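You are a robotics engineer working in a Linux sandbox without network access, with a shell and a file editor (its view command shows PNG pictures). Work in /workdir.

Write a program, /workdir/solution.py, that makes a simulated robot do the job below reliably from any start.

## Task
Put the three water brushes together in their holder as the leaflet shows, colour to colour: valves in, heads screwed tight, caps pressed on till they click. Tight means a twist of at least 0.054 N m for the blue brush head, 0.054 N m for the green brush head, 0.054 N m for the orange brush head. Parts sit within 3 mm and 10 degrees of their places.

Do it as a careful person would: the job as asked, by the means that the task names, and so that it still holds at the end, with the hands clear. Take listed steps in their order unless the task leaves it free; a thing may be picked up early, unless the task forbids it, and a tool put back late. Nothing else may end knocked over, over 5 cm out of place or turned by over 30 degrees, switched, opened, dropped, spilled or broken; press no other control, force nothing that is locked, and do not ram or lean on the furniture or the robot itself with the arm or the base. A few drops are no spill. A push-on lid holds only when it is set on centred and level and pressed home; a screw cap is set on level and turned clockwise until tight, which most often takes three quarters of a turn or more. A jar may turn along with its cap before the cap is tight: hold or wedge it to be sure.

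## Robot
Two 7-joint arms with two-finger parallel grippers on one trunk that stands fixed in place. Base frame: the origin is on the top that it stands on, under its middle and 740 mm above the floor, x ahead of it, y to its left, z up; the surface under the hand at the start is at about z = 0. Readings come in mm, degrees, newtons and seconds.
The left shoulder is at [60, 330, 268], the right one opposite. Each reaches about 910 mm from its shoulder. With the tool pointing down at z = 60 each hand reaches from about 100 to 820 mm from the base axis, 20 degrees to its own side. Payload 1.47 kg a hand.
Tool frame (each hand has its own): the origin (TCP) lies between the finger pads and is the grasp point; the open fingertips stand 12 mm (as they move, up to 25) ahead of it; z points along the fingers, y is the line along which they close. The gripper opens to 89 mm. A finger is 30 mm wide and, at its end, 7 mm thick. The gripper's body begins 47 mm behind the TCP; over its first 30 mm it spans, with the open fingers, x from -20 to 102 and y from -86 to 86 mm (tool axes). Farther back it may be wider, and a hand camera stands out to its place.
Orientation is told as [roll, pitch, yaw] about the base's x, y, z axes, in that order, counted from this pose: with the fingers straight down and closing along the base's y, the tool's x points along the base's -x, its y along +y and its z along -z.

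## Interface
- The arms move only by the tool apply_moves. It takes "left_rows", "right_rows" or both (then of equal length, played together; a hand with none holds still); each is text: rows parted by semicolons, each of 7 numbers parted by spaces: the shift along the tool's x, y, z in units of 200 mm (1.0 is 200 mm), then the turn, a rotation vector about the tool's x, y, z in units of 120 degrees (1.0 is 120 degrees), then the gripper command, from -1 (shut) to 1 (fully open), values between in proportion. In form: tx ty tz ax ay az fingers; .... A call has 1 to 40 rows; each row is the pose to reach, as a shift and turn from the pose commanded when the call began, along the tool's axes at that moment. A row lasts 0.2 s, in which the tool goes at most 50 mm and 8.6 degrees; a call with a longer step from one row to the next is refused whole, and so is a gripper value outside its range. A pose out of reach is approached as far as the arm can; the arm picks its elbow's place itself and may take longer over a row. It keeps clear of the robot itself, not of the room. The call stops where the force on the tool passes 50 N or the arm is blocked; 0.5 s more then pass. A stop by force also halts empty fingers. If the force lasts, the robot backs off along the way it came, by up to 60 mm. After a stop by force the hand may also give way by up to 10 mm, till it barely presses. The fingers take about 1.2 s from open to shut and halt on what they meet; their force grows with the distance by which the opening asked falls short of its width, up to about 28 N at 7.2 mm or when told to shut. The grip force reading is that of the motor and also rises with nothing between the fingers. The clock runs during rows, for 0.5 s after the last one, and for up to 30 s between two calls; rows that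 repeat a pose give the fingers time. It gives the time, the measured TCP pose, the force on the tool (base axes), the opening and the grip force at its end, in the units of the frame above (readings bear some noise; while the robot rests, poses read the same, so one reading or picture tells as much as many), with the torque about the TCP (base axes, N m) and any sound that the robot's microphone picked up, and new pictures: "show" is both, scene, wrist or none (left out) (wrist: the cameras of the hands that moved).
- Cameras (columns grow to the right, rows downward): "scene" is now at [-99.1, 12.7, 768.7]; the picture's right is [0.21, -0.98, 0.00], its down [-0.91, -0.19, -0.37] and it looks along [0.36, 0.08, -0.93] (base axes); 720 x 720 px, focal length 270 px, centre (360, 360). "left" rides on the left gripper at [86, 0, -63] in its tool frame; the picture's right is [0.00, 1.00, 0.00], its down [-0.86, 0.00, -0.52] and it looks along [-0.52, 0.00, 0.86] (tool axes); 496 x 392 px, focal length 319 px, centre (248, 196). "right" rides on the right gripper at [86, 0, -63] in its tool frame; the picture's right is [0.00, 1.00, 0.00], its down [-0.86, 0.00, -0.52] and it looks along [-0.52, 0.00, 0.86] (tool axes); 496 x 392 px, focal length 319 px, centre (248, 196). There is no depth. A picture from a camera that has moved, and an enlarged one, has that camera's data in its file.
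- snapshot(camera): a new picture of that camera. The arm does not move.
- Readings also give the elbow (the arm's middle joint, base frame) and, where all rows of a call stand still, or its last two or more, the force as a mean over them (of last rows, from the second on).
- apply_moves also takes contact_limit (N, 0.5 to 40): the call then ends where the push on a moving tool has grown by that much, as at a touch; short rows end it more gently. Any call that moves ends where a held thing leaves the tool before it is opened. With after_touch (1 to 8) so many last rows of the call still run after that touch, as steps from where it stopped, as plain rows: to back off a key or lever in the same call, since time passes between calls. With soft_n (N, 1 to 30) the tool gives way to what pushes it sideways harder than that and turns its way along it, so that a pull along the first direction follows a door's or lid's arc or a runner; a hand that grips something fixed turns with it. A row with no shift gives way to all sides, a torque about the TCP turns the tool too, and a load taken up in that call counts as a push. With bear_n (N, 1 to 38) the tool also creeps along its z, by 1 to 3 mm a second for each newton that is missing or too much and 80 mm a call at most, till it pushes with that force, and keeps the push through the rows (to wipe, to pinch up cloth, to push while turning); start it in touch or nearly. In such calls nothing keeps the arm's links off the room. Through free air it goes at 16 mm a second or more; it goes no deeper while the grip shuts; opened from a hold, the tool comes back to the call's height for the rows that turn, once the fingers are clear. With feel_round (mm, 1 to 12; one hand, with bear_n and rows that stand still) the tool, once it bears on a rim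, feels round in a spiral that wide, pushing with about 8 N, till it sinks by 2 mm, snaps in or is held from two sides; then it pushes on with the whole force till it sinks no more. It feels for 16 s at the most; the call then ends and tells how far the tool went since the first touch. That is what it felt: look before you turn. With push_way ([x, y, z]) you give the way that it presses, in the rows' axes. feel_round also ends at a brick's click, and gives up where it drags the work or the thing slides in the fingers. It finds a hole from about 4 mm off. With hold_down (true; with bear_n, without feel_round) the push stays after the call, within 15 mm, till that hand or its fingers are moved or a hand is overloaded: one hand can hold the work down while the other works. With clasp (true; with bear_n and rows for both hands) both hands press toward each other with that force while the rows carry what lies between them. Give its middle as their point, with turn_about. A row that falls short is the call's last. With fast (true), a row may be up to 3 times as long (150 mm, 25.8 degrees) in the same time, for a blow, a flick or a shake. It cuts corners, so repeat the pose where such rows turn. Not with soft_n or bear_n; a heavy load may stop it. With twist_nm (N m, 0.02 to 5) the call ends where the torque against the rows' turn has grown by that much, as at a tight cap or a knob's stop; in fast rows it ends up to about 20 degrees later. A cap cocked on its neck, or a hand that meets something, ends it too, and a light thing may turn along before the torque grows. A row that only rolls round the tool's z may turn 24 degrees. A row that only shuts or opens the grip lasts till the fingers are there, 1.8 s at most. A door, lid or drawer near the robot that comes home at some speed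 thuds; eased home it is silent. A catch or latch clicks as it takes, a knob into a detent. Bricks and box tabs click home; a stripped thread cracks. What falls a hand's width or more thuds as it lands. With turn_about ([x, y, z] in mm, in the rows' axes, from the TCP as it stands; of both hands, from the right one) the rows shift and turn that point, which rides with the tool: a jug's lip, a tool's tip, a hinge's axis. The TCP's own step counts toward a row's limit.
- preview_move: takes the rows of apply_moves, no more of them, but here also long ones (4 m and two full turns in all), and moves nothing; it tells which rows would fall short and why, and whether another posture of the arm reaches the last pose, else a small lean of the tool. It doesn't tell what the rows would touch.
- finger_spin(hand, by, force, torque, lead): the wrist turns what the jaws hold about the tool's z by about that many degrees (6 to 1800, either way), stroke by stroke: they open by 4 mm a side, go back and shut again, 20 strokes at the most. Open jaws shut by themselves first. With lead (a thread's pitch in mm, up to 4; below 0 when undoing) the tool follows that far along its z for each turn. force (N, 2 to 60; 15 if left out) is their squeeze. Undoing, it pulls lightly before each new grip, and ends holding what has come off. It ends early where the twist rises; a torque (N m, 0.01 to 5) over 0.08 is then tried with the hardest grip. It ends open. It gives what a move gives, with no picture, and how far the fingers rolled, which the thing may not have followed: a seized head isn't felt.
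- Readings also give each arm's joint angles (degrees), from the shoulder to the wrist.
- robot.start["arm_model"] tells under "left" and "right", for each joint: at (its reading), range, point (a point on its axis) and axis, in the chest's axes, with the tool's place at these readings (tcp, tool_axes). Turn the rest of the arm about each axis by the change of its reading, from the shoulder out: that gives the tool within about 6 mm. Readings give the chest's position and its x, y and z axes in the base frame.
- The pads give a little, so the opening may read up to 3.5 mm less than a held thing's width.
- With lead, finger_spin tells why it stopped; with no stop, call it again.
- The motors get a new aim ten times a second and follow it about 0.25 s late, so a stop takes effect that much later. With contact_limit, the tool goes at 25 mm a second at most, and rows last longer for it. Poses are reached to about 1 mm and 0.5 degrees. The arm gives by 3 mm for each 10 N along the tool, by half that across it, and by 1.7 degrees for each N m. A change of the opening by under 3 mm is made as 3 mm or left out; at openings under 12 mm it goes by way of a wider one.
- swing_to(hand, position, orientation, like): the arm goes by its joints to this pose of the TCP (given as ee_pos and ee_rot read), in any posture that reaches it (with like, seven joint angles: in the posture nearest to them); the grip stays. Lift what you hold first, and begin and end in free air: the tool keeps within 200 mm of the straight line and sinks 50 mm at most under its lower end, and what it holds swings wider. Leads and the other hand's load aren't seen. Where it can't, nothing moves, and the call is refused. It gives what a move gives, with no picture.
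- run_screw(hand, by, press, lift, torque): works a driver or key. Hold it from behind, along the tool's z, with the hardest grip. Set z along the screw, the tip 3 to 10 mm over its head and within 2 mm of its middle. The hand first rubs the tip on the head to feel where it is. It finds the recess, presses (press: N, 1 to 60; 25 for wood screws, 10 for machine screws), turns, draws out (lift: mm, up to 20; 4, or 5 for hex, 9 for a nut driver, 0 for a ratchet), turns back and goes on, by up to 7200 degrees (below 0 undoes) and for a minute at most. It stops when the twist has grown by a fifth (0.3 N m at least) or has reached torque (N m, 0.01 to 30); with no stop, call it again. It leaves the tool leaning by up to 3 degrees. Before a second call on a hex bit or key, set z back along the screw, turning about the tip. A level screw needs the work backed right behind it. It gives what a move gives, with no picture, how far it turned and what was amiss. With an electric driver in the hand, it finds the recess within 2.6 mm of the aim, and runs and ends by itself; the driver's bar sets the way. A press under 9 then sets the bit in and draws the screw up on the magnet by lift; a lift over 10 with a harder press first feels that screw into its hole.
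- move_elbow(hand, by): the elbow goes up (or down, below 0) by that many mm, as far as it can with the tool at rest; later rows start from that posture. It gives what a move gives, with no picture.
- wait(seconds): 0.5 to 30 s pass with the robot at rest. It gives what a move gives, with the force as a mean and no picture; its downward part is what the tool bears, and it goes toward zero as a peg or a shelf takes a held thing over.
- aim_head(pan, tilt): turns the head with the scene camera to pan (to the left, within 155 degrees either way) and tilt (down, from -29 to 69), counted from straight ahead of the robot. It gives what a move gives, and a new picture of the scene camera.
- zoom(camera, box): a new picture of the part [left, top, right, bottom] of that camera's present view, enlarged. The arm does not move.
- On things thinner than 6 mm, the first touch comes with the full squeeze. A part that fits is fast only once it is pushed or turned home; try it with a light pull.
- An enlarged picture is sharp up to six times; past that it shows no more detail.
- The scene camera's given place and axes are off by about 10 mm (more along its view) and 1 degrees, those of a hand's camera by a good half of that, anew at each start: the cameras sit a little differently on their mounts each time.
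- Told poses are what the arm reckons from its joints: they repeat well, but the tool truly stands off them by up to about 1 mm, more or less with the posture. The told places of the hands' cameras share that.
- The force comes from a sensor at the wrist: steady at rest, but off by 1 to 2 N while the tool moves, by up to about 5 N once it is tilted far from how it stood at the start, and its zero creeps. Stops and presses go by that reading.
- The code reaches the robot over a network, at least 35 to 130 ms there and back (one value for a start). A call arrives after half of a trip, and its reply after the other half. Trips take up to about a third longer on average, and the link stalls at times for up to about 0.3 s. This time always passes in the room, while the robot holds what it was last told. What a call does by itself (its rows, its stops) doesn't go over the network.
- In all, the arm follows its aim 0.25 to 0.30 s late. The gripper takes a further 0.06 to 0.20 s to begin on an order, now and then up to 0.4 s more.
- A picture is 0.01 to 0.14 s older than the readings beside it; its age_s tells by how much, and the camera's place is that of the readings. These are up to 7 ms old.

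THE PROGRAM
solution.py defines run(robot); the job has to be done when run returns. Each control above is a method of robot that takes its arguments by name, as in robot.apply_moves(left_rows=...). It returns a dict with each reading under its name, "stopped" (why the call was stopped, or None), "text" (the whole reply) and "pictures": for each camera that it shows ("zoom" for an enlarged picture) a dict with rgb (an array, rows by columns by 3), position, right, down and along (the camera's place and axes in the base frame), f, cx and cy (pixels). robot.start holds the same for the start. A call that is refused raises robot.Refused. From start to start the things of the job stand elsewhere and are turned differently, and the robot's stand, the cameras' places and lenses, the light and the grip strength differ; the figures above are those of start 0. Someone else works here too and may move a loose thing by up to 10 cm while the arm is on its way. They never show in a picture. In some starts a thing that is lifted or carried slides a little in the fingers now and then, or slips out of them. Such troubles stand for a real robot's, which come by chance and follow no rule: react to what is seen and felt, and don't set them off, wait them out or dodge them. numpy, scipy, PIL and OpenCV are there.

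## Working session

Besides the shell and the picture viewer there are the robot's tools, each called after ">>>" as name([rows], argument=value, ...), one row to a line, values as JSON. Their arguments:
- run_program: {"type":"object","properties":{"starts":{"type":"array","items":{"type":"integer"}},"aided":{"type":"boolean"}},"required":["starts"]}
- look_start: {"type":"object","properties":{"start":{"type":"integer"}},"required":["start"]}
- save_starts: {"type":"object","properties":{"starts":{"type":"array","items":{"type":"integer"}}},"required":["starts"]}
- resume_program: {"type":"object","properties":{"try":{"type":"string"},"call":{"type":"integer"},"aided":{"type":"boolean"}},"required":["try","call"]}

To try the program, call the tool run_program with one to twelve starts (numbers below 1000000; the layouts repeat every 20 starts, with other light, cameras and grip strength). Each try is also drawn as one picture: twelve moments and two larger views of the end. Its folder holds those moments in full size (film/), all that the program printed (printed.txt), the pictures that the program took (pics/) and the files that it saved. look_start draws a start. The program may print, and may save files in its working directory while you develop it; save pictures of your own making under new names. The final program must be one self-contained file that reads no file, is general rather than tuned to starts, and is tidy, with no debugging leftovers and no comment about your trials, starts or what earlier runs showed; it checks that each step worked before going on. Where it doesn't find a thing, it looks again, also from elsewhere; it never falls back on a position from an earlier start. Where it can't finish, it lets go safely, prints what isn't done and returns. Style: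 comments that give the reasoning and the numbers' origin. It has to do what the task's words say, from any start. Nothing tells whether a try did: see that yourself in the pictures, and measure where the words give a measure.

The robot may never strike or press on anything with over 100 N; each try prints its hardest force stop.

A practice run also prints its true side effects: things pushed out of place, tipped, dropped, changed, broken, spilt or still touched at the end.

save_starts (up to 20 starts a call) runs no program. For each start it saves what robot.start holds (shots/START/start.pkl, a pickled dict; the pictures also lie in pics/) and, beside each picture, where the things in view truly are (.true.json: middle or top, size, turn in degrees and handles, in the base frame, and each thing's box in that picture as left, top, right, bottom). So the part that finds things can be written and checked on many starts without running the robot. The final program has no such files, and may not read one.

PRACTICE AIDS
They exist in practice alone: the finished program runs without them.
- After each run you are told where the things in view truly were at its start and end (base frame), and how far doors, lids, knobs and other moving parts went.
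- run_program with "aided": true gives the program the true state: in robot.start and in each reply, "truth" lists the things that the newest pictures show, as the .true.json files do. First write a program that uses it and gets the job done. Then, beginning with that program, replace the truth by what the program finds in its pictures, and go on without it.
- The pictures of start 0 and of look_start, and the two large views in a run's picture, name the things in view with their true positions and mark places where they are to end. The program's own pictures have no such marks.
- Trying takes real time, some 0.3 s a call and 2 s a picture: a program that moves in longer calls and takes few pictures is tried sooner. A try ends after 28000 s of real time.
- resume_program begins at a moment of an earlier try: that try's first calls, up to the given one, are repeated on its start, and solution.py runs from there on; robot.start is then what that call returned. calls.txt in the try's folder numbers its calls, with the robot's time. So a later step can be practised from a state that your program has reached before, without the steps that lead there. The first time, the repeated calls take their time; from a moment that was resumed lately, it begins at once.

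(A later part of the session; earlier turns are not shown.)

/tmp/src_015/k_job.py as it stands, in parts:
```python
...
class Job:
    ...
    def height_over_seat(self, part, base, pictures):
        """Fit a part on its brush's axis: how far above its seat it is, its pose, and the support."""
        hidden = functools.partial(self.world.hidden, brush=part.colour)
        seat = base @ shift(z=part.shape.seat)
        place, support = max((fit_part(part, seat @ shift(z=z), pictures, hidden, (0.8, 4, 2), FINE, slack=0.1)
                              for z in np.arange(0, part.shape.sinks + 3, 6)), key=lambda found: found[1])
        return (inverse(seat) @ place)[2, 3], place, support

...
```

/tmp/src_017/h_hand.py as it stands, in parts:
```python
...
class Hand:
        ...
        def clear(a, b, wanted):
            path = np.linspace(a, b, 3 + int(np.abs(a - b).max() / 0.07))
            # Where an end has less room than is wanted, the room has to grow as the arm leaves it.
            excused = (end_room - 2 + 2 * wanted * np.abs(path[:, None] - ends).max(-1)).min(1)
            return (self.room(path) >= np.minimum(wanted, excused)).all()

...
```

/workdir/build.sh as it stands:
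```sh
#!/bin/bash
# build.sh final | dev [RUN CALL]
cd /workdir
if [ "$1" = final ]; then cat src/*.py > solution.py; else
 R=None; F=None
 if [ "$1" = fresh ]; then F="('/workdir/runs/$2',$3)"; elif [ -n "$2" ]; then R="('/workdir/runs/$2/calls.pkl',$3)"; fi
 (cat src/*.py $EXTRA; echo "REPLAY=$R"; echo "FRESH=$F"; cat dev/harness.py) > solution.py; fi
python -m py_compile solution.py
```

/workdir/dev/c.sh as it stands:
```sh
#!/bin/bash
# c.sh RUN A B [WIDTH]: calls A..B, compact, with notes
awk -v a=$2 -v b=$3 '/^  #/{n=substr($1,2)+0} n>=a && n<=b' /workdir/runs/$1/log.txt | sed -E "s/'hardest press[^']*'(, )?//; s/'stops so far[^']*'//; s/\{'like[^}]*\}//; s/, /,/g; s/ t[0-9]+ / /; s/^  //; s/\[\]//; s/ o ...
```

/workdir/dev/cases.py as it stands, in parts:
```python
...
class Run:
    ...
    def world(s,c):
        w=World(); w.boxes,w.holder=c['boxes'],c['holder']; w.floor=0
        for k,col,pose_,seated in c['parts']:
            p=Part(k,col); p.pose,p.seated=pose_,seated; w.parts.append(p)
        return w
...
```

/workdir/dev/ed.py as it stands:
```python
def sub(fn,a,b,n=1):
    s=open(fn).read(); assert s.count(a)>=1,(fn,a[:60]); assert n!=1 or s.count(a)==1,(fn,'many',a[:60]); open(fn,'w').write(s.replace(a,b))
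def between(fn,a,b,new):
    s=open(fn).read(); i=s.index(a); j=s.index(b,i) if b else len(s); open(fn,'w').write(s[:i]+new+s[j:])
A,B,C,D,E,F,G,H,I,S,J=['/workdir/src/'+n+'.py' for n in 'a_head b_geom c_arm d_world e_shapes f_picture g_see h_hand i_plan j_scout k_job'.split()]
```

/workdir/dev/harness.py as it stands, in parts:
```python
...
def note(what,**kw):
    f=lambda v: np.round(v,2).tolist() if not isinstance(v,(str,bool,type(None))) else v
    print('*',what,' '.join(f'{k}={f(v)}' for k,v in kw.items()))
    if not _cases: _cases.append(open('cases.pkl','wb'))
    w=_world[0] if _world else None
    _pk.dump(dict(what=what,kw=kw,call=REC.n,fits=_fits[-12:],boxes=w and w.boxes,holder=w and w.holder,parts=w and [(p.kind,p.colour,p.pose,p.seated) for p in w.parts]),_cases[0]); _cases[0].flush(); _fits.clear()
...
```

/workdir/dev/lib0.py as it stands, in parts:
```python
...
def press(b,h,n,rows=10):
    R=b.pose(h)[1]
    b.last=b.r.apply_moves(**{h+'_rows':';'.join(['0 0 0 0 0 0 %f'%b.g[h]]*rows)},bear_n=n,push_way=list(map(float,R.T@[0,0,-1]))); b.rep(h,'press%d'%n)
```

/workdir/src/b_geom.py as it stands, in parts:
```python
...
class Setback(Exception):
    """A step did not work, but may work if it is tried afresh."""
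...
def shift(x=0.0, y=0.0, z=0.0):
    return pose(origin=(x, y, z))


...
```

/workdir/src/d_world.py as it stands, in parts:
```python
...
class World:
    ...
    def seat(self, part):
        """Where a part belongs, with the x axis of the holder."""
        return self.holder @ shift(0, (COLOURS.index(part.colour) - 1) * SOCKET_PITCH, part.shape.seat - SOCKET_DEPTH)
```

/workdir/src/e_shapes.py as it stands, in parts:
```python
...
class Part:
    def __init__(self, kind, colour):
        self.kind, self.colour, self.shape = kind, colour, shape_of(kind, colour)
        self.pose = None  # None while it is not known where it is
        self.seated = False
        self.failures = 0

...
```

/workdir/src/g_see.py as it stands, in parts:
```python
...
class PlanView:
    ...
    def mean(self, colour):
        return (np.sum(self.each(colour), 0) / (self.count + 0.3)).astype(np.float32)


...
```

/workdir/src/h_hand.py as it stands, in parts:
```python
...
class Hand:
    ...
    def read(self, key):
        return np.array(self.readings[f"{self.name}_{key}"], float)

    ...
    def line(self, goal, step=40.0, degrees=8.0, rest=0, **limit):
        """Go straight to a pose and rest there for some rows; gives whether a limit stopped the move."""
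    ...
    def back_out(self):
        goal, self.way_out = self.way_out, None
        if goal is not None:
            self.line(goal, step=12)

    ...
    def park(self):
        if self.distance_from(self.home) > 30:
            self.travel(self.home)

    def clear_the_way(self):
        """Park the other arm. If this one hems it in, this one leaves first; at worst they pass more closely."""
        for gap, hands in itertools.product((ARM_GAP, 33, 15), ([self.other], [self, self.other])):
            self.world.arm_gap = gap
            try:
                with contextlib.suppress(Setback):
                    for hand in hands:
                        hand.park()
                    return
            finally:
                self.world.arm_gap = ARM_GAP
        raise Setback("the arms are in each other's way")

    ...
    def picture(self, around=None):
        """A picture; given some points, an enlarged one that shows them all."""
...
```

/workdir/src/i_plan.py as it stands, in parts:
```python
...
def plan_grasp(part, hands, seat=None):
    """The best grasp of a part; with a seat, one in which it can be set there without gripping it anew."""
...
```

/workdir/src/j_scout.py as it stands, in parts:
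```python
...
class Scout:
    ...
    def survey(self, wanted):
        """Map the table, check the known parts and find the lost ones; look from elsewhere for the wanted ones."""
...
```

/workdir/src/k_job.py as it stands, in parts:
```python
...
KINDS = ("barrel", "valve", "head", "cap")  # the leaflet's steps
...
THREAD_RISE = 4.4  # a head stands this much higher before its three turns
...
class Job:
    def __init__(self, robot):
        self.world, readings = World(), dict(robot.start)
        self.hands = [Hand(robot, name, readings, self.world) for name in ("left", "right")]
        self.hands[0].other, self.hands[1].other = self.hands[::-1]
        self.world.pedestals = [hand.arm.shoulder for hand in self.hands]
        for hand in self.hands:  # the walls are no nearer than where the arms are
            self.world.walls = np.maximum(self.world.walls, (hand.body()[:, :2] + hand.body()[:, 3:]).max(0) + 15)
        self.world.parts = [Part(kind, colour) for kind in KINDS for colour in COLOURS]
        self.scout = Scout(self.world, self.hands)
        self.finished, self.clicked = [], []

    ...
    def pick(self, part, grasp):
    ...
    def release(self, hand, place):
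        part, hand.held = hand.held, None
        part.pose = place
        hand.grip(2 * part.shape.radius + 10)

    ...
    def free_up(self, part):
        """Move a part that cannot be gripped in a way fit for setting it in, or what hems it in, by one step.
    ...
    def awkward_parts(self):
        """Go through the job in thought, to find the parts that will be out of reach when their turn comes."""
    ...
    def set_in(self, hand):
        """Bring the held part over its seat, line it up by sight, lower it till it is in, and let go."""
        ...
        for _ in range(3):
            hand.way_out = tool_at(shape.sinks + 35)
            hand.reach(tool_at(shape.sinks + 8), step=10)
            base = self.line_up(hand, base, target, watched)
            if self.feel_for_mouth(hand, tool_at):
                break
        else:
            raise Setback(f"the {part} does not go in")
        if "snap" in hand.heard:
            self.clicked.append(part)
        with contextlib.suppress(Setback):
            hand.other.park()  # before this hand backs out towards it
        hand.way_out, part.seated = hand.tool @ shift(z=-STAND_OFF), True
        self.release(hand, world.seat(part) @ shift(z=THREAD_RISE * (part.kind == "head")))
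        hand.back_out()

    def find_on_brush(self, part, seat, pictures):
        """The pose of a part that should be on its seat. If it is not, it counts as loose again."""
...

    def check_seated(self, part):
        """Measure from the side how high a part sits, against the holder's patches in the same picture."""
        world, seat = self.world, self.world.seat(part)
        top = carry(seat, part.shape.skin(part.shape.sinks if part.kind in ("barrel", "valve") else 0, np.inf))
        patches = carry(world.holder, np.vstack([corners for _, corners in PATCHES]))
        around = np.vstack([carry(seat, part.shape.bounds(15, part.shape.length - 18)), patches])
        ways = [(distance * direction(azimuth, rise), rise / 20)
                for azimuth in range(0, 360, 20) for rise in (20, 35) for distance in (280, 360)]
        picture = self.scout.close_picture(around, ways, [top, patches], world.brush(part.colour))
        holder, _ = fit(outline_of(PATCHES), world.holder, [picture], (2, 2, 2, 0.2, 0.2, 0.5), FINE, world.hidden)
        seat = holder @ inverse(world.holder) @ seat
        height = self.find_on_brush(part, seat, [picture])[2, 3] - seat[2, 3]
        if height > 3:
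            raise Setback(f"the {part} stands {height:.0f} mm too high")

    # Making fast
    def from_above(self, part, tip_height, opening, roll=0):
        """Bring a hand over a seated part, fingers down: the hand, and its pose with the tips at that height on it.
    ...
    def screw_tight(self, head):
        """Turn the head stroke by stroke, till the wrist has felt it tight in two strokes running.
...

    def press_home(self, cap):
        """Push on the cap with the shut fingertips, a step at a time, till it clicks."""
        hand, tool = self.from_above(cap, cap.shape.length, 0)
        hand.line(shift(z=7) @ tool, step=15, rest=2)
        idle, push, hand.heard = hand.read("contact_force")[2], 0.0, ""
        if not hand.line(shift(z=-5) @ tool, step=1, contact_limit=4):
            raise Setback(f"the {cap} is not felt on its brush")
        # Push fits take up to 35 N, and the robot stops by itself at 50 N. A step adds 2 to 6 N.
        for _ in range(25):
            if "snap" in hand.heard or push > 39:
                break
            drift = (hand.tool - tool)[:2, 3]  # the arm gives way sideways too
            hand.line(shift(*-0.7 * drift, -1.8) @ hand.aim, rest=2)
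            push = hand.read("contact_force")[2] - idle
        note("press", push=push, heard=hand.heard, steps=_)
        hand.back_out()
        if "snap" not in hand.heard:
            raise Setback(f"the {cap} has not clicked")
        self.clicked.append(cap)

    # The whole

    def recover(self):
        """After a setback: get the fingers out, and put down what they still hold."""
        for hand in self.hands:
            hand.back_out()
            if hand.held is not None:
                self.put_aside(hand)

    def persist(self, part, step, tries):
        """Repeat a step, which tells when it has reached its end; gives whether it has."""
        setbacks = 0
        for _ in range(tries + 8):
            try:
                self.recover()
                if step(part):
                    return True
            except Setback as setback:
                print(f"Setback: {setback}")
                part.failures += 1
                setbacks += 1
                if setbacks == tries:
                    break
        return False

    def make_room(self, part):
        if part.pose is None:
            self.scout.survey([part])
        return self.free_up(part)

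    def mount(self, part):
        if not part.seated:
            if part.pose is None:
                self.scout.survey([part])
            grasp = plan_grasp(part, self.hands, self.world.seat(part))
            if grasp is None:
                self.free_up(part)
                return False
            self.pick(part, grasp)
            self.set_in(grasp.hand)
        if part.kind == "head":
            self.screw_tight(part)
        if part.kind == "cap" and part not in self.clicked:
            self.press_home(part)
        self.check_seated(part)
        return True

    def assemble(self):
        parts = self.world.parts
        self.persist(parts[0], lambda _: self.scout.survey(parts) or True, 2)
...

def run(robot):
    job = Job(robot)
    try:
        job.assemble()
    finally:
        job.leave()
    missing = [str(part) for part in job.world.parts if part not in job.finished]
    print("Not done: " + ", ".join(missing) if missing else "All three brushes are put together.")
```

View /workdir/pics/m.png

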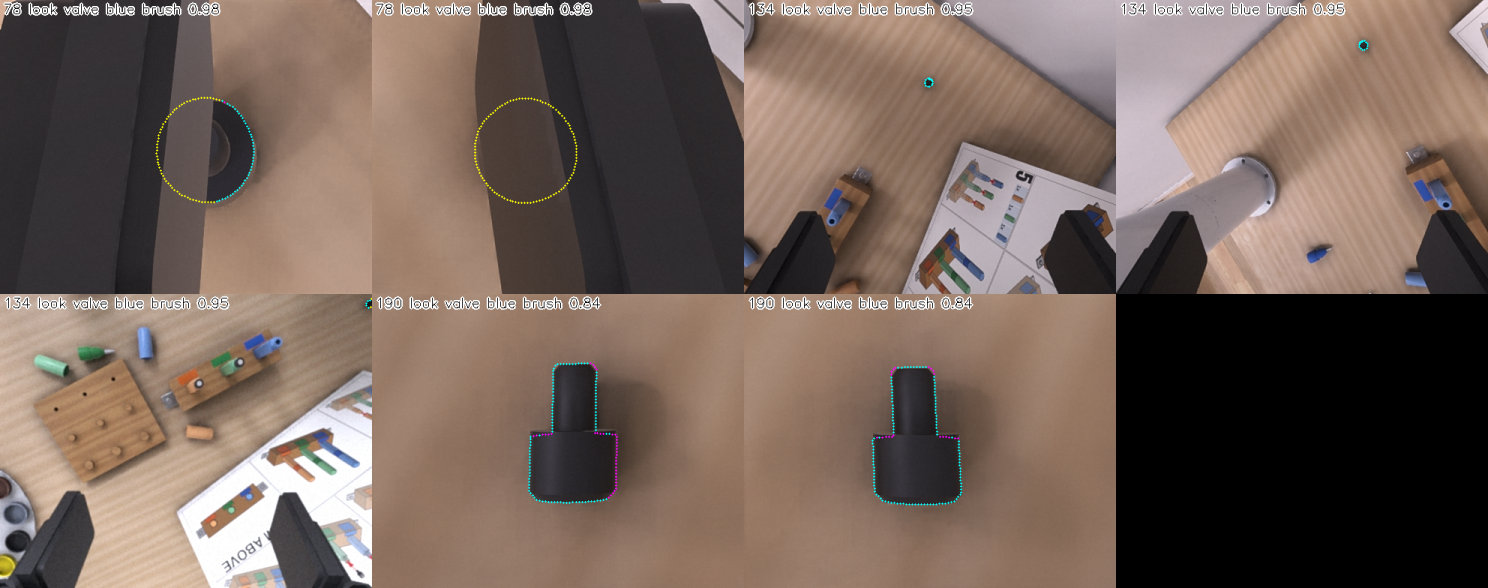

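```bash
cd /workdir; python - <<'E'
import glob,re,numpy as np
h={}
for f in glob.glob('/workdir/runs/0[12][178]_*/log.txt'):
    L=[l for l in open(f) if not l.startswith('  #')]
    for a,b in zip(L,L[1:]):
        if a.startswith('* seated') and b.startswith('Done'): h.setdefault(re.search('barrel|valve|head|cap',a).group(0),[]).append(float(re.search(r'height=(\S+)',a).group(1)))
for k,v in h.items(): print(k,len(v),min(v),max(v),np.round(np.mean(v),2))
exec(open('/workdir/dev/ed.py').read())
sub(J,'''        if "snap" in hand.heard:
            self.clicked.append(part)
        with contextlib.suppress(Setback):
            hand.other.park()  # before this hand backs out towards it
''','''        with contextlib.suppress(Setback):
            hand.other.park()  # before this hand backs out towards it
''')
sub(J,'''        self.release(hand, world.seat(part) @ shift(z=THREAD_RISE * (part.kind == "head")))
        hand.back_out()
''','''        self.release(hand, world.seat(part) @ shift(z=THREAD_RISE * (part.kind == "head")))
        part.clicked = "snap" in hand.heard
        hand.back_out()
''')
sub(E,'''        self.seated = False
''','''        self.seated, self.clicked = False, False
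''')
sub(J,'self.finished, self.clicked = [], []','self.finished = []')
sub(J,'''    def check_seated(self, part):
        """Measure from the side how high a part sits, against the holder's patches in the same picture."""''','''    def height_over_seat(self, part):
        """Measure from the side how high a part sits, against the holder's patches in the same picture."""''')
sub(J,'''        height = self.find_on_brush(part, seat, [picture])[2, 3] - seat[2, 3]
        if height > 3:
            raise Setback(f"the {part} stands {height:.0f} mm too high")
''','''        return self.find_on_brush(part, seat, [picture])[2, 3] - seat[2, 3]
''')
between(J,'    def press_home(','    # The whole','''    def press(self, part, force):
        """Push on a part with the shut fingertips, a step at a time, till it clicks or bears this force."""
        hand, tool = self.from_above(part, part.shape.length, 0)
        hand.line(shift(z=7) @ tool, step=15, rest=2)
        idle, hand.heard = hand.read("contact_force")[2], ""
        if not hand.line(shift(z=-5) @ tool, step=1, contact_limit=4):
            raise Setback(f"the {part} is not felt in its place")
        for _ in range(25):  # a step adds 2 to 6 N
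            if "snap" in hand.heard or hand.read("contact_force")[2] - idle > force:
                break
            drift = (hand.tool - tool)[:2, 3]  # the arm gives way sideways too
            hand.line(shift(*-0.7 * drift, -1.8) @ hand.aim, rest=2)
        note("press", push=hand.read("contact_force")[2] - idle, heard=hand.heard, steps=_)
        part.clicked |= "snap" in hand.heard
        hand.back_out()

''')
between(J,'    def persist(','def run(robot)','''    def persist(self, part, step, tries):
        """Repeat a step, which tells when it has reached its end; gives whether it has."""
        setbacks = 0
        for hand in self.hands:
            hand.dead_ends = hand.dead_ends[:0]  # things stand otherwise by now
        for _ in range(tries + 8):  # a part that is hemmed in takes several steps to free
            try:
                self.recover()
                if step(part):
                    return True
            except Setback as setback:
                print(f"Setback: {setback}")
                part.failures += 1
                setbacks += 1
                if setbacks == tries:
                    break
        return False

    def make_room(self, part):
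        if part.pose is None:
            self.scout.survey([part])
        return self.free_up(part)

    def mount(self, part):
        if not part.seated:
            if part.pose is None:
                self.scout.survey([part])
            grasp = plan_grasp(part, self.hands, self.world.seat(part))
            if grasp is None:
                self.free_up(part)
                return False
            self.pick(part, grasp)
            self.set_in(grasp.hand)
        if part.kind == "head":
            self.screw_tight(part)
        if part.kind == "cap" and not part.clicked:
            self.press(part, 39)  # push fits take up to 35 N, and the robot stops by itself at 50 N
        height = self.height_over_seat(part)
        if height > 2.5:
            if part.kind != "head":
                self.press(part, 12)
            raise Setback(f"the {part} stood {height:.0f} mm too high")
        if part.kind == "cap" and not part.clicked:
            raise Setback(f"the {part} has not clicked")
        return True

    def assemble(self):
        parts = self.world.parts
        self.persist(parts[0], lambda _: self.scout.survey(parts) or True, 2)
        if self.world.holder is None:
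            return
        # While no brush stands in the holder there is more room to move such parts.
        for part in self.awkward_parts():
            self.persist(part, self.make_room, 3)
        for level, kind in enumerate(KINDS):
            # A part that fails gets a second turn after the others of its kind.
            for part in 2 * [one for one in parts if one.kind == kind]:
                is_next = sum(one.colour == part.colour for one in self.finished) == level
                if is_next and self.persist(part, self.mount, 5):
                    self.finished.append(part)
                    print(f"Done: {part}")

    def leave(self):
        """Let go of what is still held, and take both hands clear."""
        for _ in range(2):
            with contextlib.suppress(Setback):
                self.recover()
        for hand in self.hands:
            with contextlib.suppress(Setback):
                if hand.held is not None:  # no free place could be reached, so it is set down where it is
                    hand.way_out = hand.aim
                    hand.line(shift(z=-hand.tool[2, 3]) @ hand.aim, step=10, contact_limit=4)
                    self.release(hand, None)
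        for hand in 2 * self.hands:
            with contextlib.suppress(Setback):
                hand.clear_the_way()


''')
E
./build.sh dev; sleep 200; cat /tmp/t15.out
```

```text
barrel 27 -2.93 -0.19 -1.45
valve 27 -0.74 0.01 -0.41
head 25 -0.81 0.23 -0.24
cap 22 -0.55 0.13 -0.19
0 -- l75+9.8 l60-10.3 l45+0.0 l30+0.5 l30+0.6 r60+0.8 r45+8.9 -- r90+1.1 r75+3.6 -- 36s
      orange barrel at [312. 247.   8.] tilt 90 any grasp: 0.1
      green barrel at [263. 362.   8.] tilt 90 any grasp: 3.1
      blue barrel at [121. 201.   8.] tilt 90 any grasp: 2.1
      green head at [ 187. -187.   22.] tilt 98 any grasp: 0.2
      blue head at [140. -75.   8.] tilt 98 any grasp: 5.4
      blue cap at [212. 139.  12.] tilt 85 any grasp: 0.4
1 -- l45+2.7 l60-4.1 l45+0.2 r45+0.2 l15+0.3 r60+0.7 l75-10.4 l45+0.2 r90+1.9 l60+0.5 l75+6.9 51s
      orange barrel at [411. 209.   8.] tilt 90 any grasp: 0.0
      green head at [156. -10.   8.] tilt 98 any grasp: 1.0
2 l45+2.3 l60+0.5 -- r30+0.6 r45+0.1 r45+0.5 r60+2.1 l60+0.9 l60+1.8 l60+0.1 r75+2.6 l45+0.6 25s
      blue barrel at [459. 296.   8.] tilt 90 any grasp: 1.0
3 r45+2.4 l60+1.6 l60+3.6 l45+0.1 l45+0.0 l45+0.0 l60+0.7 r60+7.8 l45+1.4 r90+1.8 l75+2.3 l75+0.3 25s
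4 l75-4.3 r45+1.5 l45+5.5 l45+0.1 l45+0.7 l45+0.1 r75+2.2 l60+1.0 l45+0.9 r90+1.4 l75+7.7 r45+1.6 34s
5 l45+1.6 l60+1.6 l45+1.2 l45+0.1 r15+1.0 l45+0.1 -- l45+2.7 l60+1.9 r75+1.2 r75+2.3 r90+3.0 29s
      orange head at [ 444. -171.    8.] tilt 98 any grasp: None
6 l60+5.0 l75-5.0 l45+5.5 l45+0.2 l45+0.5 l45+0.1 -- -- -- r60+1.0 -- l60+0.4 23s
      orange head at [383. -80.   8.] tilt 98 any grasp: None
      green head at [175. 216.   8.] tilt 98 any grasp: 1.0
      blue head at [ 376. -220.    8.] tilt 98 any grasp: None
      green cap at [332.  24.  10.] tilt 90 any grasp: None
7 -- l60+7.4 l60+6.1 l30+0.3 r45+0.2 r45+0.5 r60+2.2 l60+1.1 l45+0.6 r75+0.2 l90+6.4 l60+1.2 35s
      orange barrel at [392. 250.   8.] tilt 90 any grasp: 1.0
8 r60+1.2 l45+1.8 l60-4.3 l45+0.1 r45+0.2 l45+0.9 -- l60+5.5 r45+3.8 l45+0.1 l75+4.9 l60+1.8 31s
      orange head at [227.  -6.   8.] tilt 98 any grasp: 0.2
9 l45+1.9 l60+0.7 l45+2.0 l45+0.1 l45+0.0 l30+0.5 r60+0.9 -- r90-5.6 r90+0.8 l75+3.7 l60+3.0 27s
      green head at [325. 243.   8.] tilt 98 any grasp: 0.1
10 r60+1.1 l60+3.3 l60+3.2 r15+0.4 l45+0.3 r15+0.4 -- l60+0.9 -- l60+0.7 l75+1.2 r60+0.5 24s
      orange head at [369.  19.   8.] tilt 98 any grasp: None
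      blue head at [308. 107.   8.] tilt 98 any grasp: 3.5
11 l60+3.3 l45+1.1 l45+2.5 l45+0.1 r45+0.1 r45+0.7 r60+3.4 l60+4.6 -- l45+0.5 l60+0.4 l60+4.2 25s
      blue head at [ 310. -199.    8.] tilt 98 any grasp: 1.9
12 l60+2.8 l75-6.6 l60+3.9 r45+0.1 l15+0.3 l45+0.2 r60+4.9 -- l60+5.0 l45+0.2 l45+0.8 l45+0.4 29s
      green head at [295. 291.  10.] tilt 91 any grasp: None
13 -- l45+0.9 l45+1.8 r45+0.2 r45+0.8 r45+0.2 -- -- l45+1.4 r45+0.2 l75+5.5 l75+0.8 32s
      orange barrel at [411. 286.   8.] tilt 90 any grasp: 0.6
      orange head at [319. 111.   8.] tilt 98 any grasp: 2.4
      green head at [473. 110.   8.] tilt 98 any grasp: 1.8
```

```bash
cd /workdir; sleep 100; tail -n +41 /tmp/t15.out | cut -c1-130; pgrep -f t15.py; ./build.sh dev; rm -rf /tmp/src_024; cp -r src /tmp/src_024
```

```text
      green head at [145. 151.   8.] tilt 98 any grasp: 1.5
      blue head at [ 110. -178.    8.] tilt 98 any grasp: 5.6
15 r60+1.1 l75-4.2 l45+3.0 l45+0.0 l45+0.0 r45+0.1 -- l60+0.7 -- l75+6.3 -- r75+1.8 30s
      orange head at [221. 185.   8.] tilt 98 any grasp: 0.3
      blue head at [412. 182.   8.] tilt 98 any grasp: 3.1
      green cap at [321. 131.  10.] tilt 90 any grasp: None
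16 l60+2.8 l60+7.3 l60+4.9 l45+0.4 l45+0.1 l45+0.0 l75+3.1 -- -- r90+1.2 l45+0.2 l45+2.7 19s
      green head at [207. 204.   8.] tilt 98 any grasp: 2.9
      blue head at [207. 148.   8.] tilt 98 any grasp: 2.9
17 l45+2.1 l60+2.9 l45+1.8 r15+0.6 l45+0.2 l45+1.0 l60+3.1 -- l60+1.3 -- -- r60+0.9 30s
      green head at [433. 249.   8.] tilt 98 any grasp: 1.3
      orange cap at [309. 163.  10.] tilt 90 any grasp: 0.1
      green cap at [437. 170.  10.] tilt 90 any grasp: 0.7
18 l60+5.1 l60+2.1 l45+2.7 r15+0.5 r15+0.4 l45+0.0 r90-4.4 l60+0.5 l60+3.6 l75+1.2 l45+0.9 r60+0.5 28s
19 l60+0.9 l60+2.5 l60+2.5 r15+0.6 r45+0.1 l45+0.4 r90-3.7 r60+4.7 -- r60+0.2 l75+1.0 r60+0.5 28s
      blue head at [472. -13.   8.] tilt 98 any grasp: 0.3
```

>>> run_program(starts=[20,21,22,27,28,29], aided=true)

```text
start 20: the program ran to its end; ended at 2194 s after 1155 calls; force stops 0; side effects: none; picture: runs/024_start20/film.png
truly, at the start (base frame, mm): blue brush barrel middle [120.0, 201.0, 8.0], turned -74.0 degrees; flow valve middle [79.0, -19.0, 9.0], turned 126.0 degrees; green brush barrel middle [263.0, 361.0, 8.0], turned -78.0 degrees; flow valve middle [326.0, 46.0, 9.0], turned -53.0 degrees; orange brush barrel middle [311.0, 247.0, 8.0], turned -76.0 degrees; flow valve middle [61.0, -76.0, 9.0], turned -156.0 degrees; blue brush head middle [143.0, -76.0, 8.0], turned -44.0 degrees; blue brush cap middle [212.0, 137.0, 10.0], turned 35.0 degrees; green brush head middle [187.0, -188.0, 22.0], turned -111.0 degrees; green brush cap middle [167.0, 3.0, 10.0], turned -167.0 degrees; orange brush head middle [382.0, -213.0, 8.0], turned -158.0 degrees; orange brush cap middle [161.0, 123.0, 10.0], turned -146.0 degrees; water brush leaflet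 middle [498.0, 149.0, 133.0], turned -83.0 degrees; peg board middle [245.0, -122.0, 11.0], turned -91.0 degrees
truly, at the end (base frame, mm): blue brush barrel middle [265.0, 148.0, 56.0], turned 180.0 degrees; green brush barrel middle [265.0, 90.0, 56.0], turned 179.0 degrees; orange brush barrel middle [265.0, 32.0, 56.0], turned -180.0 degrees; blue brush head middle [265.0, 148.0, 120.0], turned -32.0 degrees; blue brush cap middle [265.0, 148.0, 133.0], turned -102.0 degrees; green brush head middle [265.0, 90.0, 120.0], turned 9.0 degrees; green brush cap middle [265.0, 90.0, 133.0], turned -128.0 degrees; orange brush head middle [265.0, 32.0, 120.0], turned -128.0 degrees; orange brush cap middle [265.0, 32.0, 133.0], turned -130.0 degrees
Setback: the fingers did not shut on the blue cap as they should
Setback: stopped (left hand): the arm was blocked (forearm on something outside); the commanded pose is now the measured one
All three brushes are put together.
cpu 492 MB 374

start 21: the program ran to its end; ended at 2025 s after 1119 calls; force stops 0; side effects: none; picture: runs/024_start21/film.png
truly, at the start (base frame, mm): blue brush barrel middle [326.0, 306.0, 8.0], turned -83.0 degrees; flow valve middle [354.0, 45.0, 9.0], turned 37.0 degrees; green brush barrel middle [299.0, 379.0, 8.0], turned -86.0 degrees; flow valve middle [387.0, 74.0, 9.0], turned 41.0 degrees; orange brush barrel middle [412.0, 210.0, 8.0], turned -58.0 degrees; flow valve middle [448.0, 27.0, 9.0], turned 66.0 degrees; blue brush head middle [189.0, -120.0, 12.0], turned 71.0 degrees; blue brush cap middle [176.0, -150.0, 10.0], turned -78.0 degrees; green brush head middle [157.0, -9.0, 8.0], turned -39.0 degrees; green brush cap middle [342.0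, -23.0, 18.0], turned -21.0 degrees; orange brush head middle [423.0, -121.0, 8.0], turned 25.0 degrees; orange brush cap middle [238.0, 210.0, 10.0], turned -177.0 degrees; peg board middle [284.0, -120.0, 11.0], turned -89.0 degrees; water brush leaflet middle [590.0, 156.0, 133.0], turned -91.0 degrees; palette disc middle [335.0, -428.0, 18.0], turned -90.0 degrees
truly, at the end (base frame, mm): blue brush barrel middle [315.0, 148.0, 56.0], turned -180.0 degrees; green brush barrel middle [315.0, 90.0, 56.0], turned 180.0 degrees; orange brush barrel middle [315.0, 32.0, 56.0], turned 179.0 degrees; blue brush head middle [315.0, 148.0, 120.0], turned 21.0 degrees; blue brush cap middle [315.0, 148.0, 133.0], turned -114.0 degrees; green brush head middle [315.0, 90.0, 120.0], turned -10.0 degrees; green brush cap middle [315.0, 90.0, 133.0], turned -13.0 degrees; orange brush head middle [315.0, 32.0, 120.0], turned -169.0 degrees; orange brush cap middle [315.0, 32.0, 133.0], turned -129.0 degrees
Setback: the blue barrel is not where it was
Setback: the fingers did not shut on the blue cap as they should
All three brushes are put together.
cpu 410 MB 374

start 22: the program ran to its end; ended at 1801 s after 989 calls; force stops 0; side effects: none; picture: runs/024_start22/film.png
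truly, at the start (base frame, mm): blue brush barrel middle [459.0, 296.0, 8.0], turned -101.0 degrees; flow valve middle [311.0, 284.0, 9.0], turned -79.0 degrees; green brush barrel middle [335.0, 478.0, 8.0], turned -123.0 degrees; flow valve middle [451.0, 10.0, 9.0], turned -153.0 degrees; orange brush barrel middle [350.0, 373.0, 8.0], turned -65.0 degrees; flow valve middle [297.0, 157.0, 9.0], turned -159.0 degrees; blue brush head middle [228.0, 140.0, 8.0], turned 131.0 degrees; blue brush cap middle [225.0, 74.0, 10.0], turned 54.0 degrees; green brush head middle [486.0, 111.0, 8.0], turned -158.0 degrees; green brush cap middle [280.0, 204.0, 10.0], turned -167.0 degrees; orange brush head middle [203.0, 0.0, 8.0], turned -157.0 degrees; orange brush cap middle [435.0, 91.0, 10.0], turned 160.0 degrees; water brush leaflet middle [636.0, 75.0, 133.0], turned -92.0 degrees; peg board middle [345.0, -25.0, 11.0], turned -90.0 degrees; palette disc middle [385.0, -328.0, 18.0], turned -90.0 degrees
truly, at the end (base frame, mm): blue brush barrel middle [365.0, 248.0, 56.0], turned -180.0 degrees; green brush barrel middle [365.0, 190.0, 56.0], turned -180.0 degrees; orange brush barrel middle [365.0, 132.0, 56.0], turned -1.0 degrees; blue brush head middle [365.0, 248.0, 120.0], turned -51.0 degrees; blue brush cap middle [365.0, 248.0, 133.0], turned -32.0 degrees; green brush head middle [365.0, 190.0, 120.0], turned -50.0 degrees; green brush cap middle [365.0, 190.0, 133.0], turned 112.0 degrees; orange brush head middle [365.0, 132.0, 120.0], turned -133.0 degrees; orange brush cap middle [365.0, 132.0, 133.0], turned 176.0 degrees
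Setback: the orange cap has slipped out of the fingers
Setback: the blue cap has slipped out of the fingers
All three brushes are put together.
cpu 320 MB 374

start 27: the program ran to its end; ended at 1661 s after 913 calls; force stops 0; side effects: none; picture: runs/024_start27/film.png
truly, at the start (base frame, mm): blue brush barrel middle [185.0, 212.0, 8.0], turned -98.0 degrees; flow valve middle [315.0, -13.0, 15.0], turned -28.0 degrees; green brush barrel middle [160.0, 276.0, 8.0], turned -66.0 degrees; flow valve middle [234.0, 13.0, 9.0], turned -57.0 degrees; orange brush barrel middle [393.0, 250.0, 8.0], turned -91.0 degrees; flow valve middle [455.0, 0.0, 9.0], turned 30.0 degrees; blue brush head middle [289.0, -253.0, 8.0], turned -148.0 degrees; blue brush cap middle [256.0, -42.0, 24.0], turned -24.0 degrees; green brush head middle [414.0, 130.0, 8.0], turned -169.0 degrees; green brush cap middle [236.0, -284.0, 10.0], turned -110.0 degrees; orange brush head middle [435.0, -77.0, 8.0], turned 52.0 degrees; orange brush cap middle [373.0, 195.0, 10.0], turned -83.0 degrees; water brush leaflet middle [587.0, 164.0, 133.0], turned -92.0 degrees; peg board middle [293.0, -122.0, 11.0], turned -93.0 degrees; palette disc middle [335.0, -428.0, 18.0], turned -90.0 degrees
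truly, at the end (base frame, mm): blue brush barrel middle [315.0, 148.0, 56.0], turned 180.0 degrees; green brush barrel middle [315.0, 90.0, 56.0], turned 180.0 degrees; orange brush barrel middle [315.0, 32.0, 56.0], turned -1.0 degrees; blue brush head middle [315.0, 148.0, 120.0], turned -54.0 degrees; blue brush cap middle [315.0, 148.0, 133.0], turned -49.0 degrees; green brush head middle [315.0, 90.0, 120.0], turned -50.0 degrees; green brush cap middle [315.0, 90.0, 133.0], turned -81.0 degrees; orange brush head middle [315.0, 32.0, 120.0], turned -131.0 degrees; orange brush cap middle [315.0, 32.0, 133.0], turned 52.0 degrees
Setback: the orange cap is not where it was
All three brushes are put together.
cpu 294 MB 375

start 28: the program ran to its end; ended at 2047 s after 1051 calls; force stops 0; side effects: none; picture: runs/024_start28/film.png
truly, at the start (base frame, mm): blue brush barrel middle [234.0, 290.0, 8.0], turned -82.0 degrees; flow valve middle [166.0, 249.0, 9.0], turned 43.0 degrees; green brush barrel middle [345.0, 395.0, 8.0], turned -98.0 degrees; flow valve middle [464.0, -138.0, 9.0], turned 48.0 degrees; orange brush barrel middle [345.0, 256.0, 8.0], turned -122.0 degrees; flow valve middle [421.0, -182.0, 9.0], turned 160.0 degrees; blue brush head middle [172.0, -252.0, 8.0], turned 177.0 degrees; blue brush cap middle [184.0, -36.0, 10.0], turned 176.0 degrees; green brush head middle [444.0, 48.0, 8.0], turned -86.0 degrees; green brush cap middle [200.0, -107.0, 10.0], turned -14.0 degrees; orange brush head middle [228.0, -6.0, 8.0], turned 95.0 degrees; orange brush cap middle [383.0, -22.0, 10.0], turned -29.0 degrees; peg board middle [295.0, -125.0, 11.0], turned -90.0 degrees; water brush leaflet middle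 [587.0, 89.0, 133.0], turned -89.0 degrees; palette disc middle [335.0, -428.0, 18.0], turned -90.0 degrees
truly, at the end (base frame, mm): blue brush barrel middle [315.0, 148.0, 56.0], turned 180.0 degrees; flow valve middle [315.0, 33.0, 104.0], turned -135.0 degrees; green brush barrel middle [315.0, 90.0, 56.0], turned 179.0 degrees; orange brush barrel middle [315.0, 32.0, 56.0], turned 0.0 degrees; blue brush head middle [315.0, 149.0, 120.0], turned 130.0 degrees; blue brush cap middle [315.0, 149.0, 133.0], turned -68.0 degrees; green brush head middle [315.0, 90.0, 120.0], turned -69.0 degrees; green brush cap middle [315.0, 90.0, 133.0], turned -30.0 degrees; orange brush head middle [315.0, 32.0, 120.0], turned -150.0 degrees; orange brush cap middle [315.0, 32.0, 133.0], turned -129.0 degrees
Setback: the fingers did not shut on the valve of the orange brush as they should
Setback: the arm falls short of its aim
All three brushes are put together.
cpu 405 MB 375

start 29: the program ran to its end; ended at 1764 s after 996 calls; force stops 0; side effects: none; picture: runs/024_start29/film.png
truly, at the start (base frame, mm): blue brush barrel middle [289.0, 349.0, 8.0], turned -106.0 degrees; flow valve middle [419.0, 262.0, 9.0], turned 101.0 degrees; green brush barrel middle [473.0, 378.0, 8.0], turned -103.0 degrees; flow valve middle [451.0, 155.0, 9.0], turned -87.0 degrees; orange brush barrel middle [343.0, 298.0, 8.0], turned -86.0 degrees; flow valve middle [359.0, 31.0, 12.0], turned 168.0 degrees; blue brush head middle [206.0, 50.0, 8.0], turned -156.0 degrees; blue brush cap middle [413.0, 108.0, 10.0], turned -11.0 degrees; green brush head middle [324.0, 243.0, 8.0], turned -90.0 degrees; green brush cap middle [490.0, 41.0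, 10.0], turned 27.0 degrees; orange brush head middle [354.0, -186.0, 8.0], turned -135.0 degrees; orange brush cap middle [239.0, 201.0, 10.0], turned -83.0 degrees; water brush leaflet middle [642.0, 56.0, 133.0], turned -92.0 degrees; peg board middle [345.0, -75.0, 11.0], turned -90.0 degrees
truly, at the end (base frame, mm): blue brush barrel middle [365.0, 198.0, 56.0], turned 180.0 degrees; flow valve middle [365.0, 81.0, 104.0], turned 42.0 degrees; green brush barrel middle [365.0, 140.0, 56.0], turned -180.0 degrees; flow valve middle [364.0, 199.0, 104.0], turned -178.0 degrees; orange brush barrel middle [365.0, 82.0, 56.0], turned 0.0 degrees; flow valve middle [366.0, 140.0, 104.0], turned -141.0 degrees; blue brush head middle [365.0, 198.0, 120.0], turned 110.0 degrees; blue brush cap middle [365.0, 198.0, 133.0], turned -27.0 degrees; green brush head middle [365.0, 140.0, 120.0], turned -163.0 degrees; green brush cap middle [365.0, 140.0, 133.0], turned -52.0 degrees; orange brush head middle [366.0, 81.0, 120.0], turned -151.0 degrees; orange brush cap middle [366.0, 81.0, 133.0], turned -148.0 degrees
Setback: the arm falls short of its aim
Setback: the blue cap lies otherwise than was planned for
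All three brushes are put together.
cpu 273 MB 374
```

```bash
cd /workdir; dev/s.sh '024*'
```

```text
== 024_start20
[128 aside orange barrel] [156 aside green barrel] [182 aside blue head] [206 aside blue cap] +ob [280 aside green barrel] +gb [355 REFUSED it found no way there; nothin] +bb +vo +vg +vb +oh [659 NOWAY l[19, -29]mount] [660 !the arm would come too near to something] [660 NOWAY l[23, -25]go_to] [661 NOWAY r[21, 113]go_to] +gh [757 !the arm would come too near to something] [758 aside blue head] +bh +oc +gc [1039 !the fingers did not shut on the blue cap as they should] [1078 forearm leant] [1078 !stopped (left hand): the arm was blocked (forearm on something outside); the commanded po] [1078 aside blue cap] [1079 hardest press of base, trunk or arm so far: 33 N] [1080 hardest press of base, trunk or arm so far: 33 N] +bc [1155 All threees are put together.] [1155 cpu 492 MB 374]
   repeated: {'hardest press of base, trunk or arm so f': 64}
== 024_start21
[119 aside orange barrel] [124 !the arm would come too near to something] [142 aside orange barrel] +ob +gb [254 !the blue barrel is not where it was] [283 !the blue barrel is not where it was] +bb +vo +vg +vb +oh +gh +bh +oc +gc [948 !the fingers did not shut on the blue cap as they should] +bc [1119 All threees are put together.] [1119 cpu 410 MB 374]
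   repeated: {'!the blue barrel is not where it was': 3}
== 024_start22
[122 aside blue barrel] +ob +gb +bb +vo +vg +vb +oh +gh +bh [681 !the orange cap has slipped out fingers] [720 aside orange cap] [723 !the orange cap has slipped out fingers] +oc +gc [892 !the blue cap has slipped out fingers] +bc [989 All threees are put together.] [989 cpu 320 MB 374]
== 024_start27
[119 aside orange barrel] +ob +gb +bb +vo +vg +vb +oh +gh +bh [690 !the orange cap is not where it was] +oc +gc +bc [913 All threees are put together.] [913 cpu 294 MB 375]
== 024_start28
[116 aside orange head] +ob +gb +bb [274 !the fingers did not shut on the valve orange as they should] [311 aside valve orange] [339 aside valve orange] +vo +vg +vb [535 !the arm falls short of its aim] [536 aside orange head] +oh [663 REFUSED it found no way there; nothin] +gh +bh +oc +gc [999 REFUSED it found no way there; nothin] +bc [1051 All threees are put together.] [1051 cpu 405 MB 375]
== 024_start29
[113 aside green head] +ob +gb +bb [346 !the arm falls short of its aim] [347 aside valve orange] +vo +vg +vb +oh +gh +bh +oc +gc [933 !the blue cap lies otherwise than was planned for] +bc [996 All threees are put together.] [996 cpu 273 MB 374]
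```

```bash
cd /workdir; dev/c.sh 024_start20 1066 1082 200 | grep -v zoom; grep "#1078 " runs/024_start20/log.txt | cut -c150-700; echo; dev/c.sh 024_start20 653 663 170 | grep -v zoom; echo; dev/c.sh 024_start20 752 758 150| grep -v zoom
```

```text
#1066 apply_ l [254.7,213.0,126.3] [0.2,15.1,-60.0] F [0.4,-0.7,-0.1] Tz -0.03 w 88.9 q [1,-36,36,160,14,64,142] 
#1068 apply_ l [276.8,225.6,126.3] [0.0,15.1,-60.0] F [0.2,-0.6,-0.2] Tz -0.03 w 88.9 q [-3,-32,35,158,11,62,140] 
* look blue cap support=[0.81,0.58] moved=[-0.99,0.16,0.46] turned=[0.58,0.34,-0.0]
#1069 apply_ l [276.5,225.5,126.2] [0.1,15.1,-60.0] F [0.3,-0.6,-0.2] Tz -0.03 w 32.8 q [-3,-32,35,158,11,62,140] 
#1070 apply_ l [270.7,234.8,87.0] [0.1,15.2,-60.0] F [0.5,-0.7,-0.3] Tz -0.02 w 32.8 q [-4,-28,38,163,11,53,141] 
#1071 apply_ l [271.3,234.4,62.1] [0.2,14.7,-59.3] F [0.3,-0.7,-0.2] Tz -0.02 w 32.8 q [-6,-23,40,165,10,46,143] 
#1072 apply_ l [271.4,234.0,38.0] [0.2,14.7,-59.3] F [0.5,-0.5,-0.3] Tz -0.02 w 32.8 q [-9,-16,43,166,6,40,147] {'contact_limit': 5} 
#1073 apply_ l [271.1,234.6,32.4] [0.2,14.7,-59.3] F [0.5,-0.6,0.0] Tz -0.02 w 32.8 q [-10,-15,44,166,5,38,148] {'contact_limit': 5} 
#1074 apply_ l [271.1,234.6,32.4] [0.2,14.7,-59.3] F [0.6,-0.5,0.0] Tz -0.01 w 20.9 q [-10,-15,44,166,5,38,148] 
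#1075 apply_ l [270.8,234.0,87.2] [0.2,14.7,-59.3] F [0.4,-0.7,-0.4] Tz -0.03 w 20.9 q [-4,-28,38,163,11,53,141] 
#1076 apply_ l [270.7,234.1,108.0] [0.2,14.7,-59.3] F [0.6,-0.6,0.0] Tz -0.02 w 20.9 q [-3,-32,36,162,12,58,140] 
#1077 swing_ l [379.5,195.0,240.4] [-22.5,11.1,-93.3] F [0.5,-0.5,-0.3] Tz -0.07 w 20.9 q [27,-3,-3,117,-2,91,114] 
#1078 swing_ l [305.0,201.3,191.0] [-21.2,-22.7,-105.9] F [0.5,-0.5,-0.4] Tz -0.11 w 20.9 q [30,-18,-17,141,16,79,78] stopped (left hand): the arm was blocked (forearm on something outside); 
Setback: stopped (left hand): the arm was blocked (forearm on something outside); 
* aside blue cap at=[452.5,-175.0,10.25] axis=[-1.0,0.0,0.0]
#1079 swing_ l [246.5,-38.5,331.8] [3.4,-2.8,-171.6] F [0.4,-0.7,-0.1] Tz -0.03 w 20.9 q [61,-15,0,116,4,77,69] 
#1080 swing_ l [429.7,-175.3,88.9] [-0.2,14.9,-180.0] F [0.3,-0.6,-0.2] Tz 0.01 w 20.9 q [59,34,-2,97,-17,43,69] 
#1081 apply_ l [430.2,-175.2,47.9] [0.1,15.2,-179.9] F [0.5,-0.3,-0.3] Tz 0.01 w 20.9 q [59,38,-3,98,-18,38,71] 
#1082 apply_ l [430.0,-175.1,33.2] [0.1,15.1,-179.9] F [0.5,-0.5,0.5] Tz 0.02 w 20.9 q [59,39,-3,98,-19,36,72] {'contact_limit': 4} row 15 (left hand): the force on the tool changed by as much as was 
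4.9, -2.4, -53.1, 146.9, 45.8, 96.0, 30.1]} stopped (left hand): the arm was blocked (forearm on something outside); the commanded pose is now the measured one ['the left forearm leant on something, up to 38 N', 'hardest press of base, trunk or arm so far: 33 N', 'stops so far: 1']

#653 apply_ r [261.4,108.6,135.1] [1.3,-48.5,-81.3] F [-0.6,0.3,-0.5] Tz 0.03 w 20.5 q [54,52,36,69,-38,116,-10] 
* stack green head by=right support=0.77 moved=[-0.0,0.02,-0.15] turned=[0.01,-0.02,0.09]
* stack green head by=left support=0.72 moved=[-0.45,-0.22,-2.14] turned=[0.27,0.26,-1.58]
* in hand green head n=2 support=0.5 moved=[0.35,0.15,0.1] turned=[0.48,-1.69,0.06]
#656 apply_ r [260.6,108.3,128.9] [1.8,-50.4,-81.7] F [-0.8,0.4,-0.5] Tz 0.05 w 20.5 q [56,54,35,66,-39,118,-10] 
#657 apply_ r [261.0,109.3,118.7] [1.8,-50.4,-81.7] F [-0.8,0.3,0.2] Tz 0.05 w 20.5 q [56,55,35,66,-39,117,-9] {'contact_limit': 4.5} row 12 (right hand): the force on th
* peck green head offset=[0.0,0.0] height=12.89 heard=
#658 apply_ r [261.2,109.3,120.8] [1.8,-50.4,-81.7] F [-0.6,0.4,-1.0] Tz 0.03 w 20.5 q [56,54,35,66,-39,117,-9] 
#659 apply_ r [260.8,110.4,110.9] [1.6,-50.4,-81.6] F [-1.3,0.4,0.5] Tz 0.03 w 20.5 q [56,55,34,66,-39,116,-9] {'contact_limit': 4.5} row 11 (right hand): the force on th
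* peck green head offset=[0.7,0.0] height=5.09 heard=
* NOWAY left [[23.0,-7.0,-7.0,118.0,28.0,88.0,-28.0],[-2.0,-17.0,-0.0,66.0,-0.0,131.0,-2.0]] [19.0,-29.0] ['persist','mount','set_in','park']
#660 apply_ r [260.8,108.9,110.7] [1.6,-50.4,-81.6] F [-0.6,0.3,-0.4] Tz 0.04 w 30.4 q [56,55,34,67,-39,116,-9] 
Setback: the arm would come too near to something
* NOWAY left [[23.0,-7.0,-7.0,118.0,28.0,88.0,-28.0],[-2.0,-17.0,-0.0,66.0,-0.0,131.0,-2.0]] [23.0,-25.0] ['from_above','go_to','clear_the_way','park']
#661 apply_ r [261.4,109.3,190.6] [1.6,-50.3,-81.5] F [-0.8,0.1,-0.9] Tz 0.05 w 30.4 q [57,50,34,62,-38,125,-13] 
* NOWAY right [[57.0,50.0,34.0,62.0,-38.0,125.0,-13.0],[-2.0,-35.0,-0.0,105.0,-0.0,110.0,-2.0]] [21.0,113.0] ['from_above','go_to','clear_the_way','park']
#662 swing_ l [310.2,340.4,569.7] [0.3,0.1,-180.0] F [0.6,-0.6,0.0] Tz -0.02 w 88.9 q [-2,-23,-1,78,0,124,-2] 
#663 swing_ l [310.0,339.6,499.8] [0.2,-0.1,179.9] F [0.4,-0.6,0.2] Tz -0.02 w 88.9 q [-2,-32,0,100,0,113,-2] 

#752 swing_ r [356.4,92.4,296.1] [-0.7,-16.8,150.6] F [0.5,-0.5,-1.2] Tz -0.03 w 88.9 q [44,9,4,96,16,79,74] 
* stack blue head by=left support=0.73 moved=[-0.07,-0.02,0.17] turned=[0.0,0.01,-0.24]
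* stack blue head by=right support=0.74 moved=[0.45,1.12,0.91] turned=[-0.26,-0.13,-4.15]
* in hand blue head n=2 support=0.6 moved=[0.04,-0.21,0.84] turned=[-0.19,-1.62,0.01]
#755 apply_ l [274.4,164.3,137.4] [-0.2,-61.3,-120.1] F [0.3,-0.8,-0.1] Tz -0.21 w 20.5 q [-58,-8,56,152,52,86,24] 
* stack blue head by=left support=0.66 moved=[-0.14,0.06,0.2] turned=[0.02,0.03,-0.17]
* stack blue head by=right support=0.86 moved=[0.61,1.01,-0.91] turned=[-0.08,0.05,-4.05]
* in hand blue head n=2 support=0.52 moved=[4.14,0.59,1.08] turned=[0.66,-8.16,0.08]
Setback: the arm would come too near to something
#758 apply_ l [274.1,164.3,164.7] [-0.2,-61.3,-120.1] F [0.1,-0.6,-0.1] Tz -0.18 w 20.5 q [-57,-15,53,151,53,93,25] 
* aside blue head at=[457.24,-175.0,9.96] axis=[-0.99,0.0,-0.14]
```

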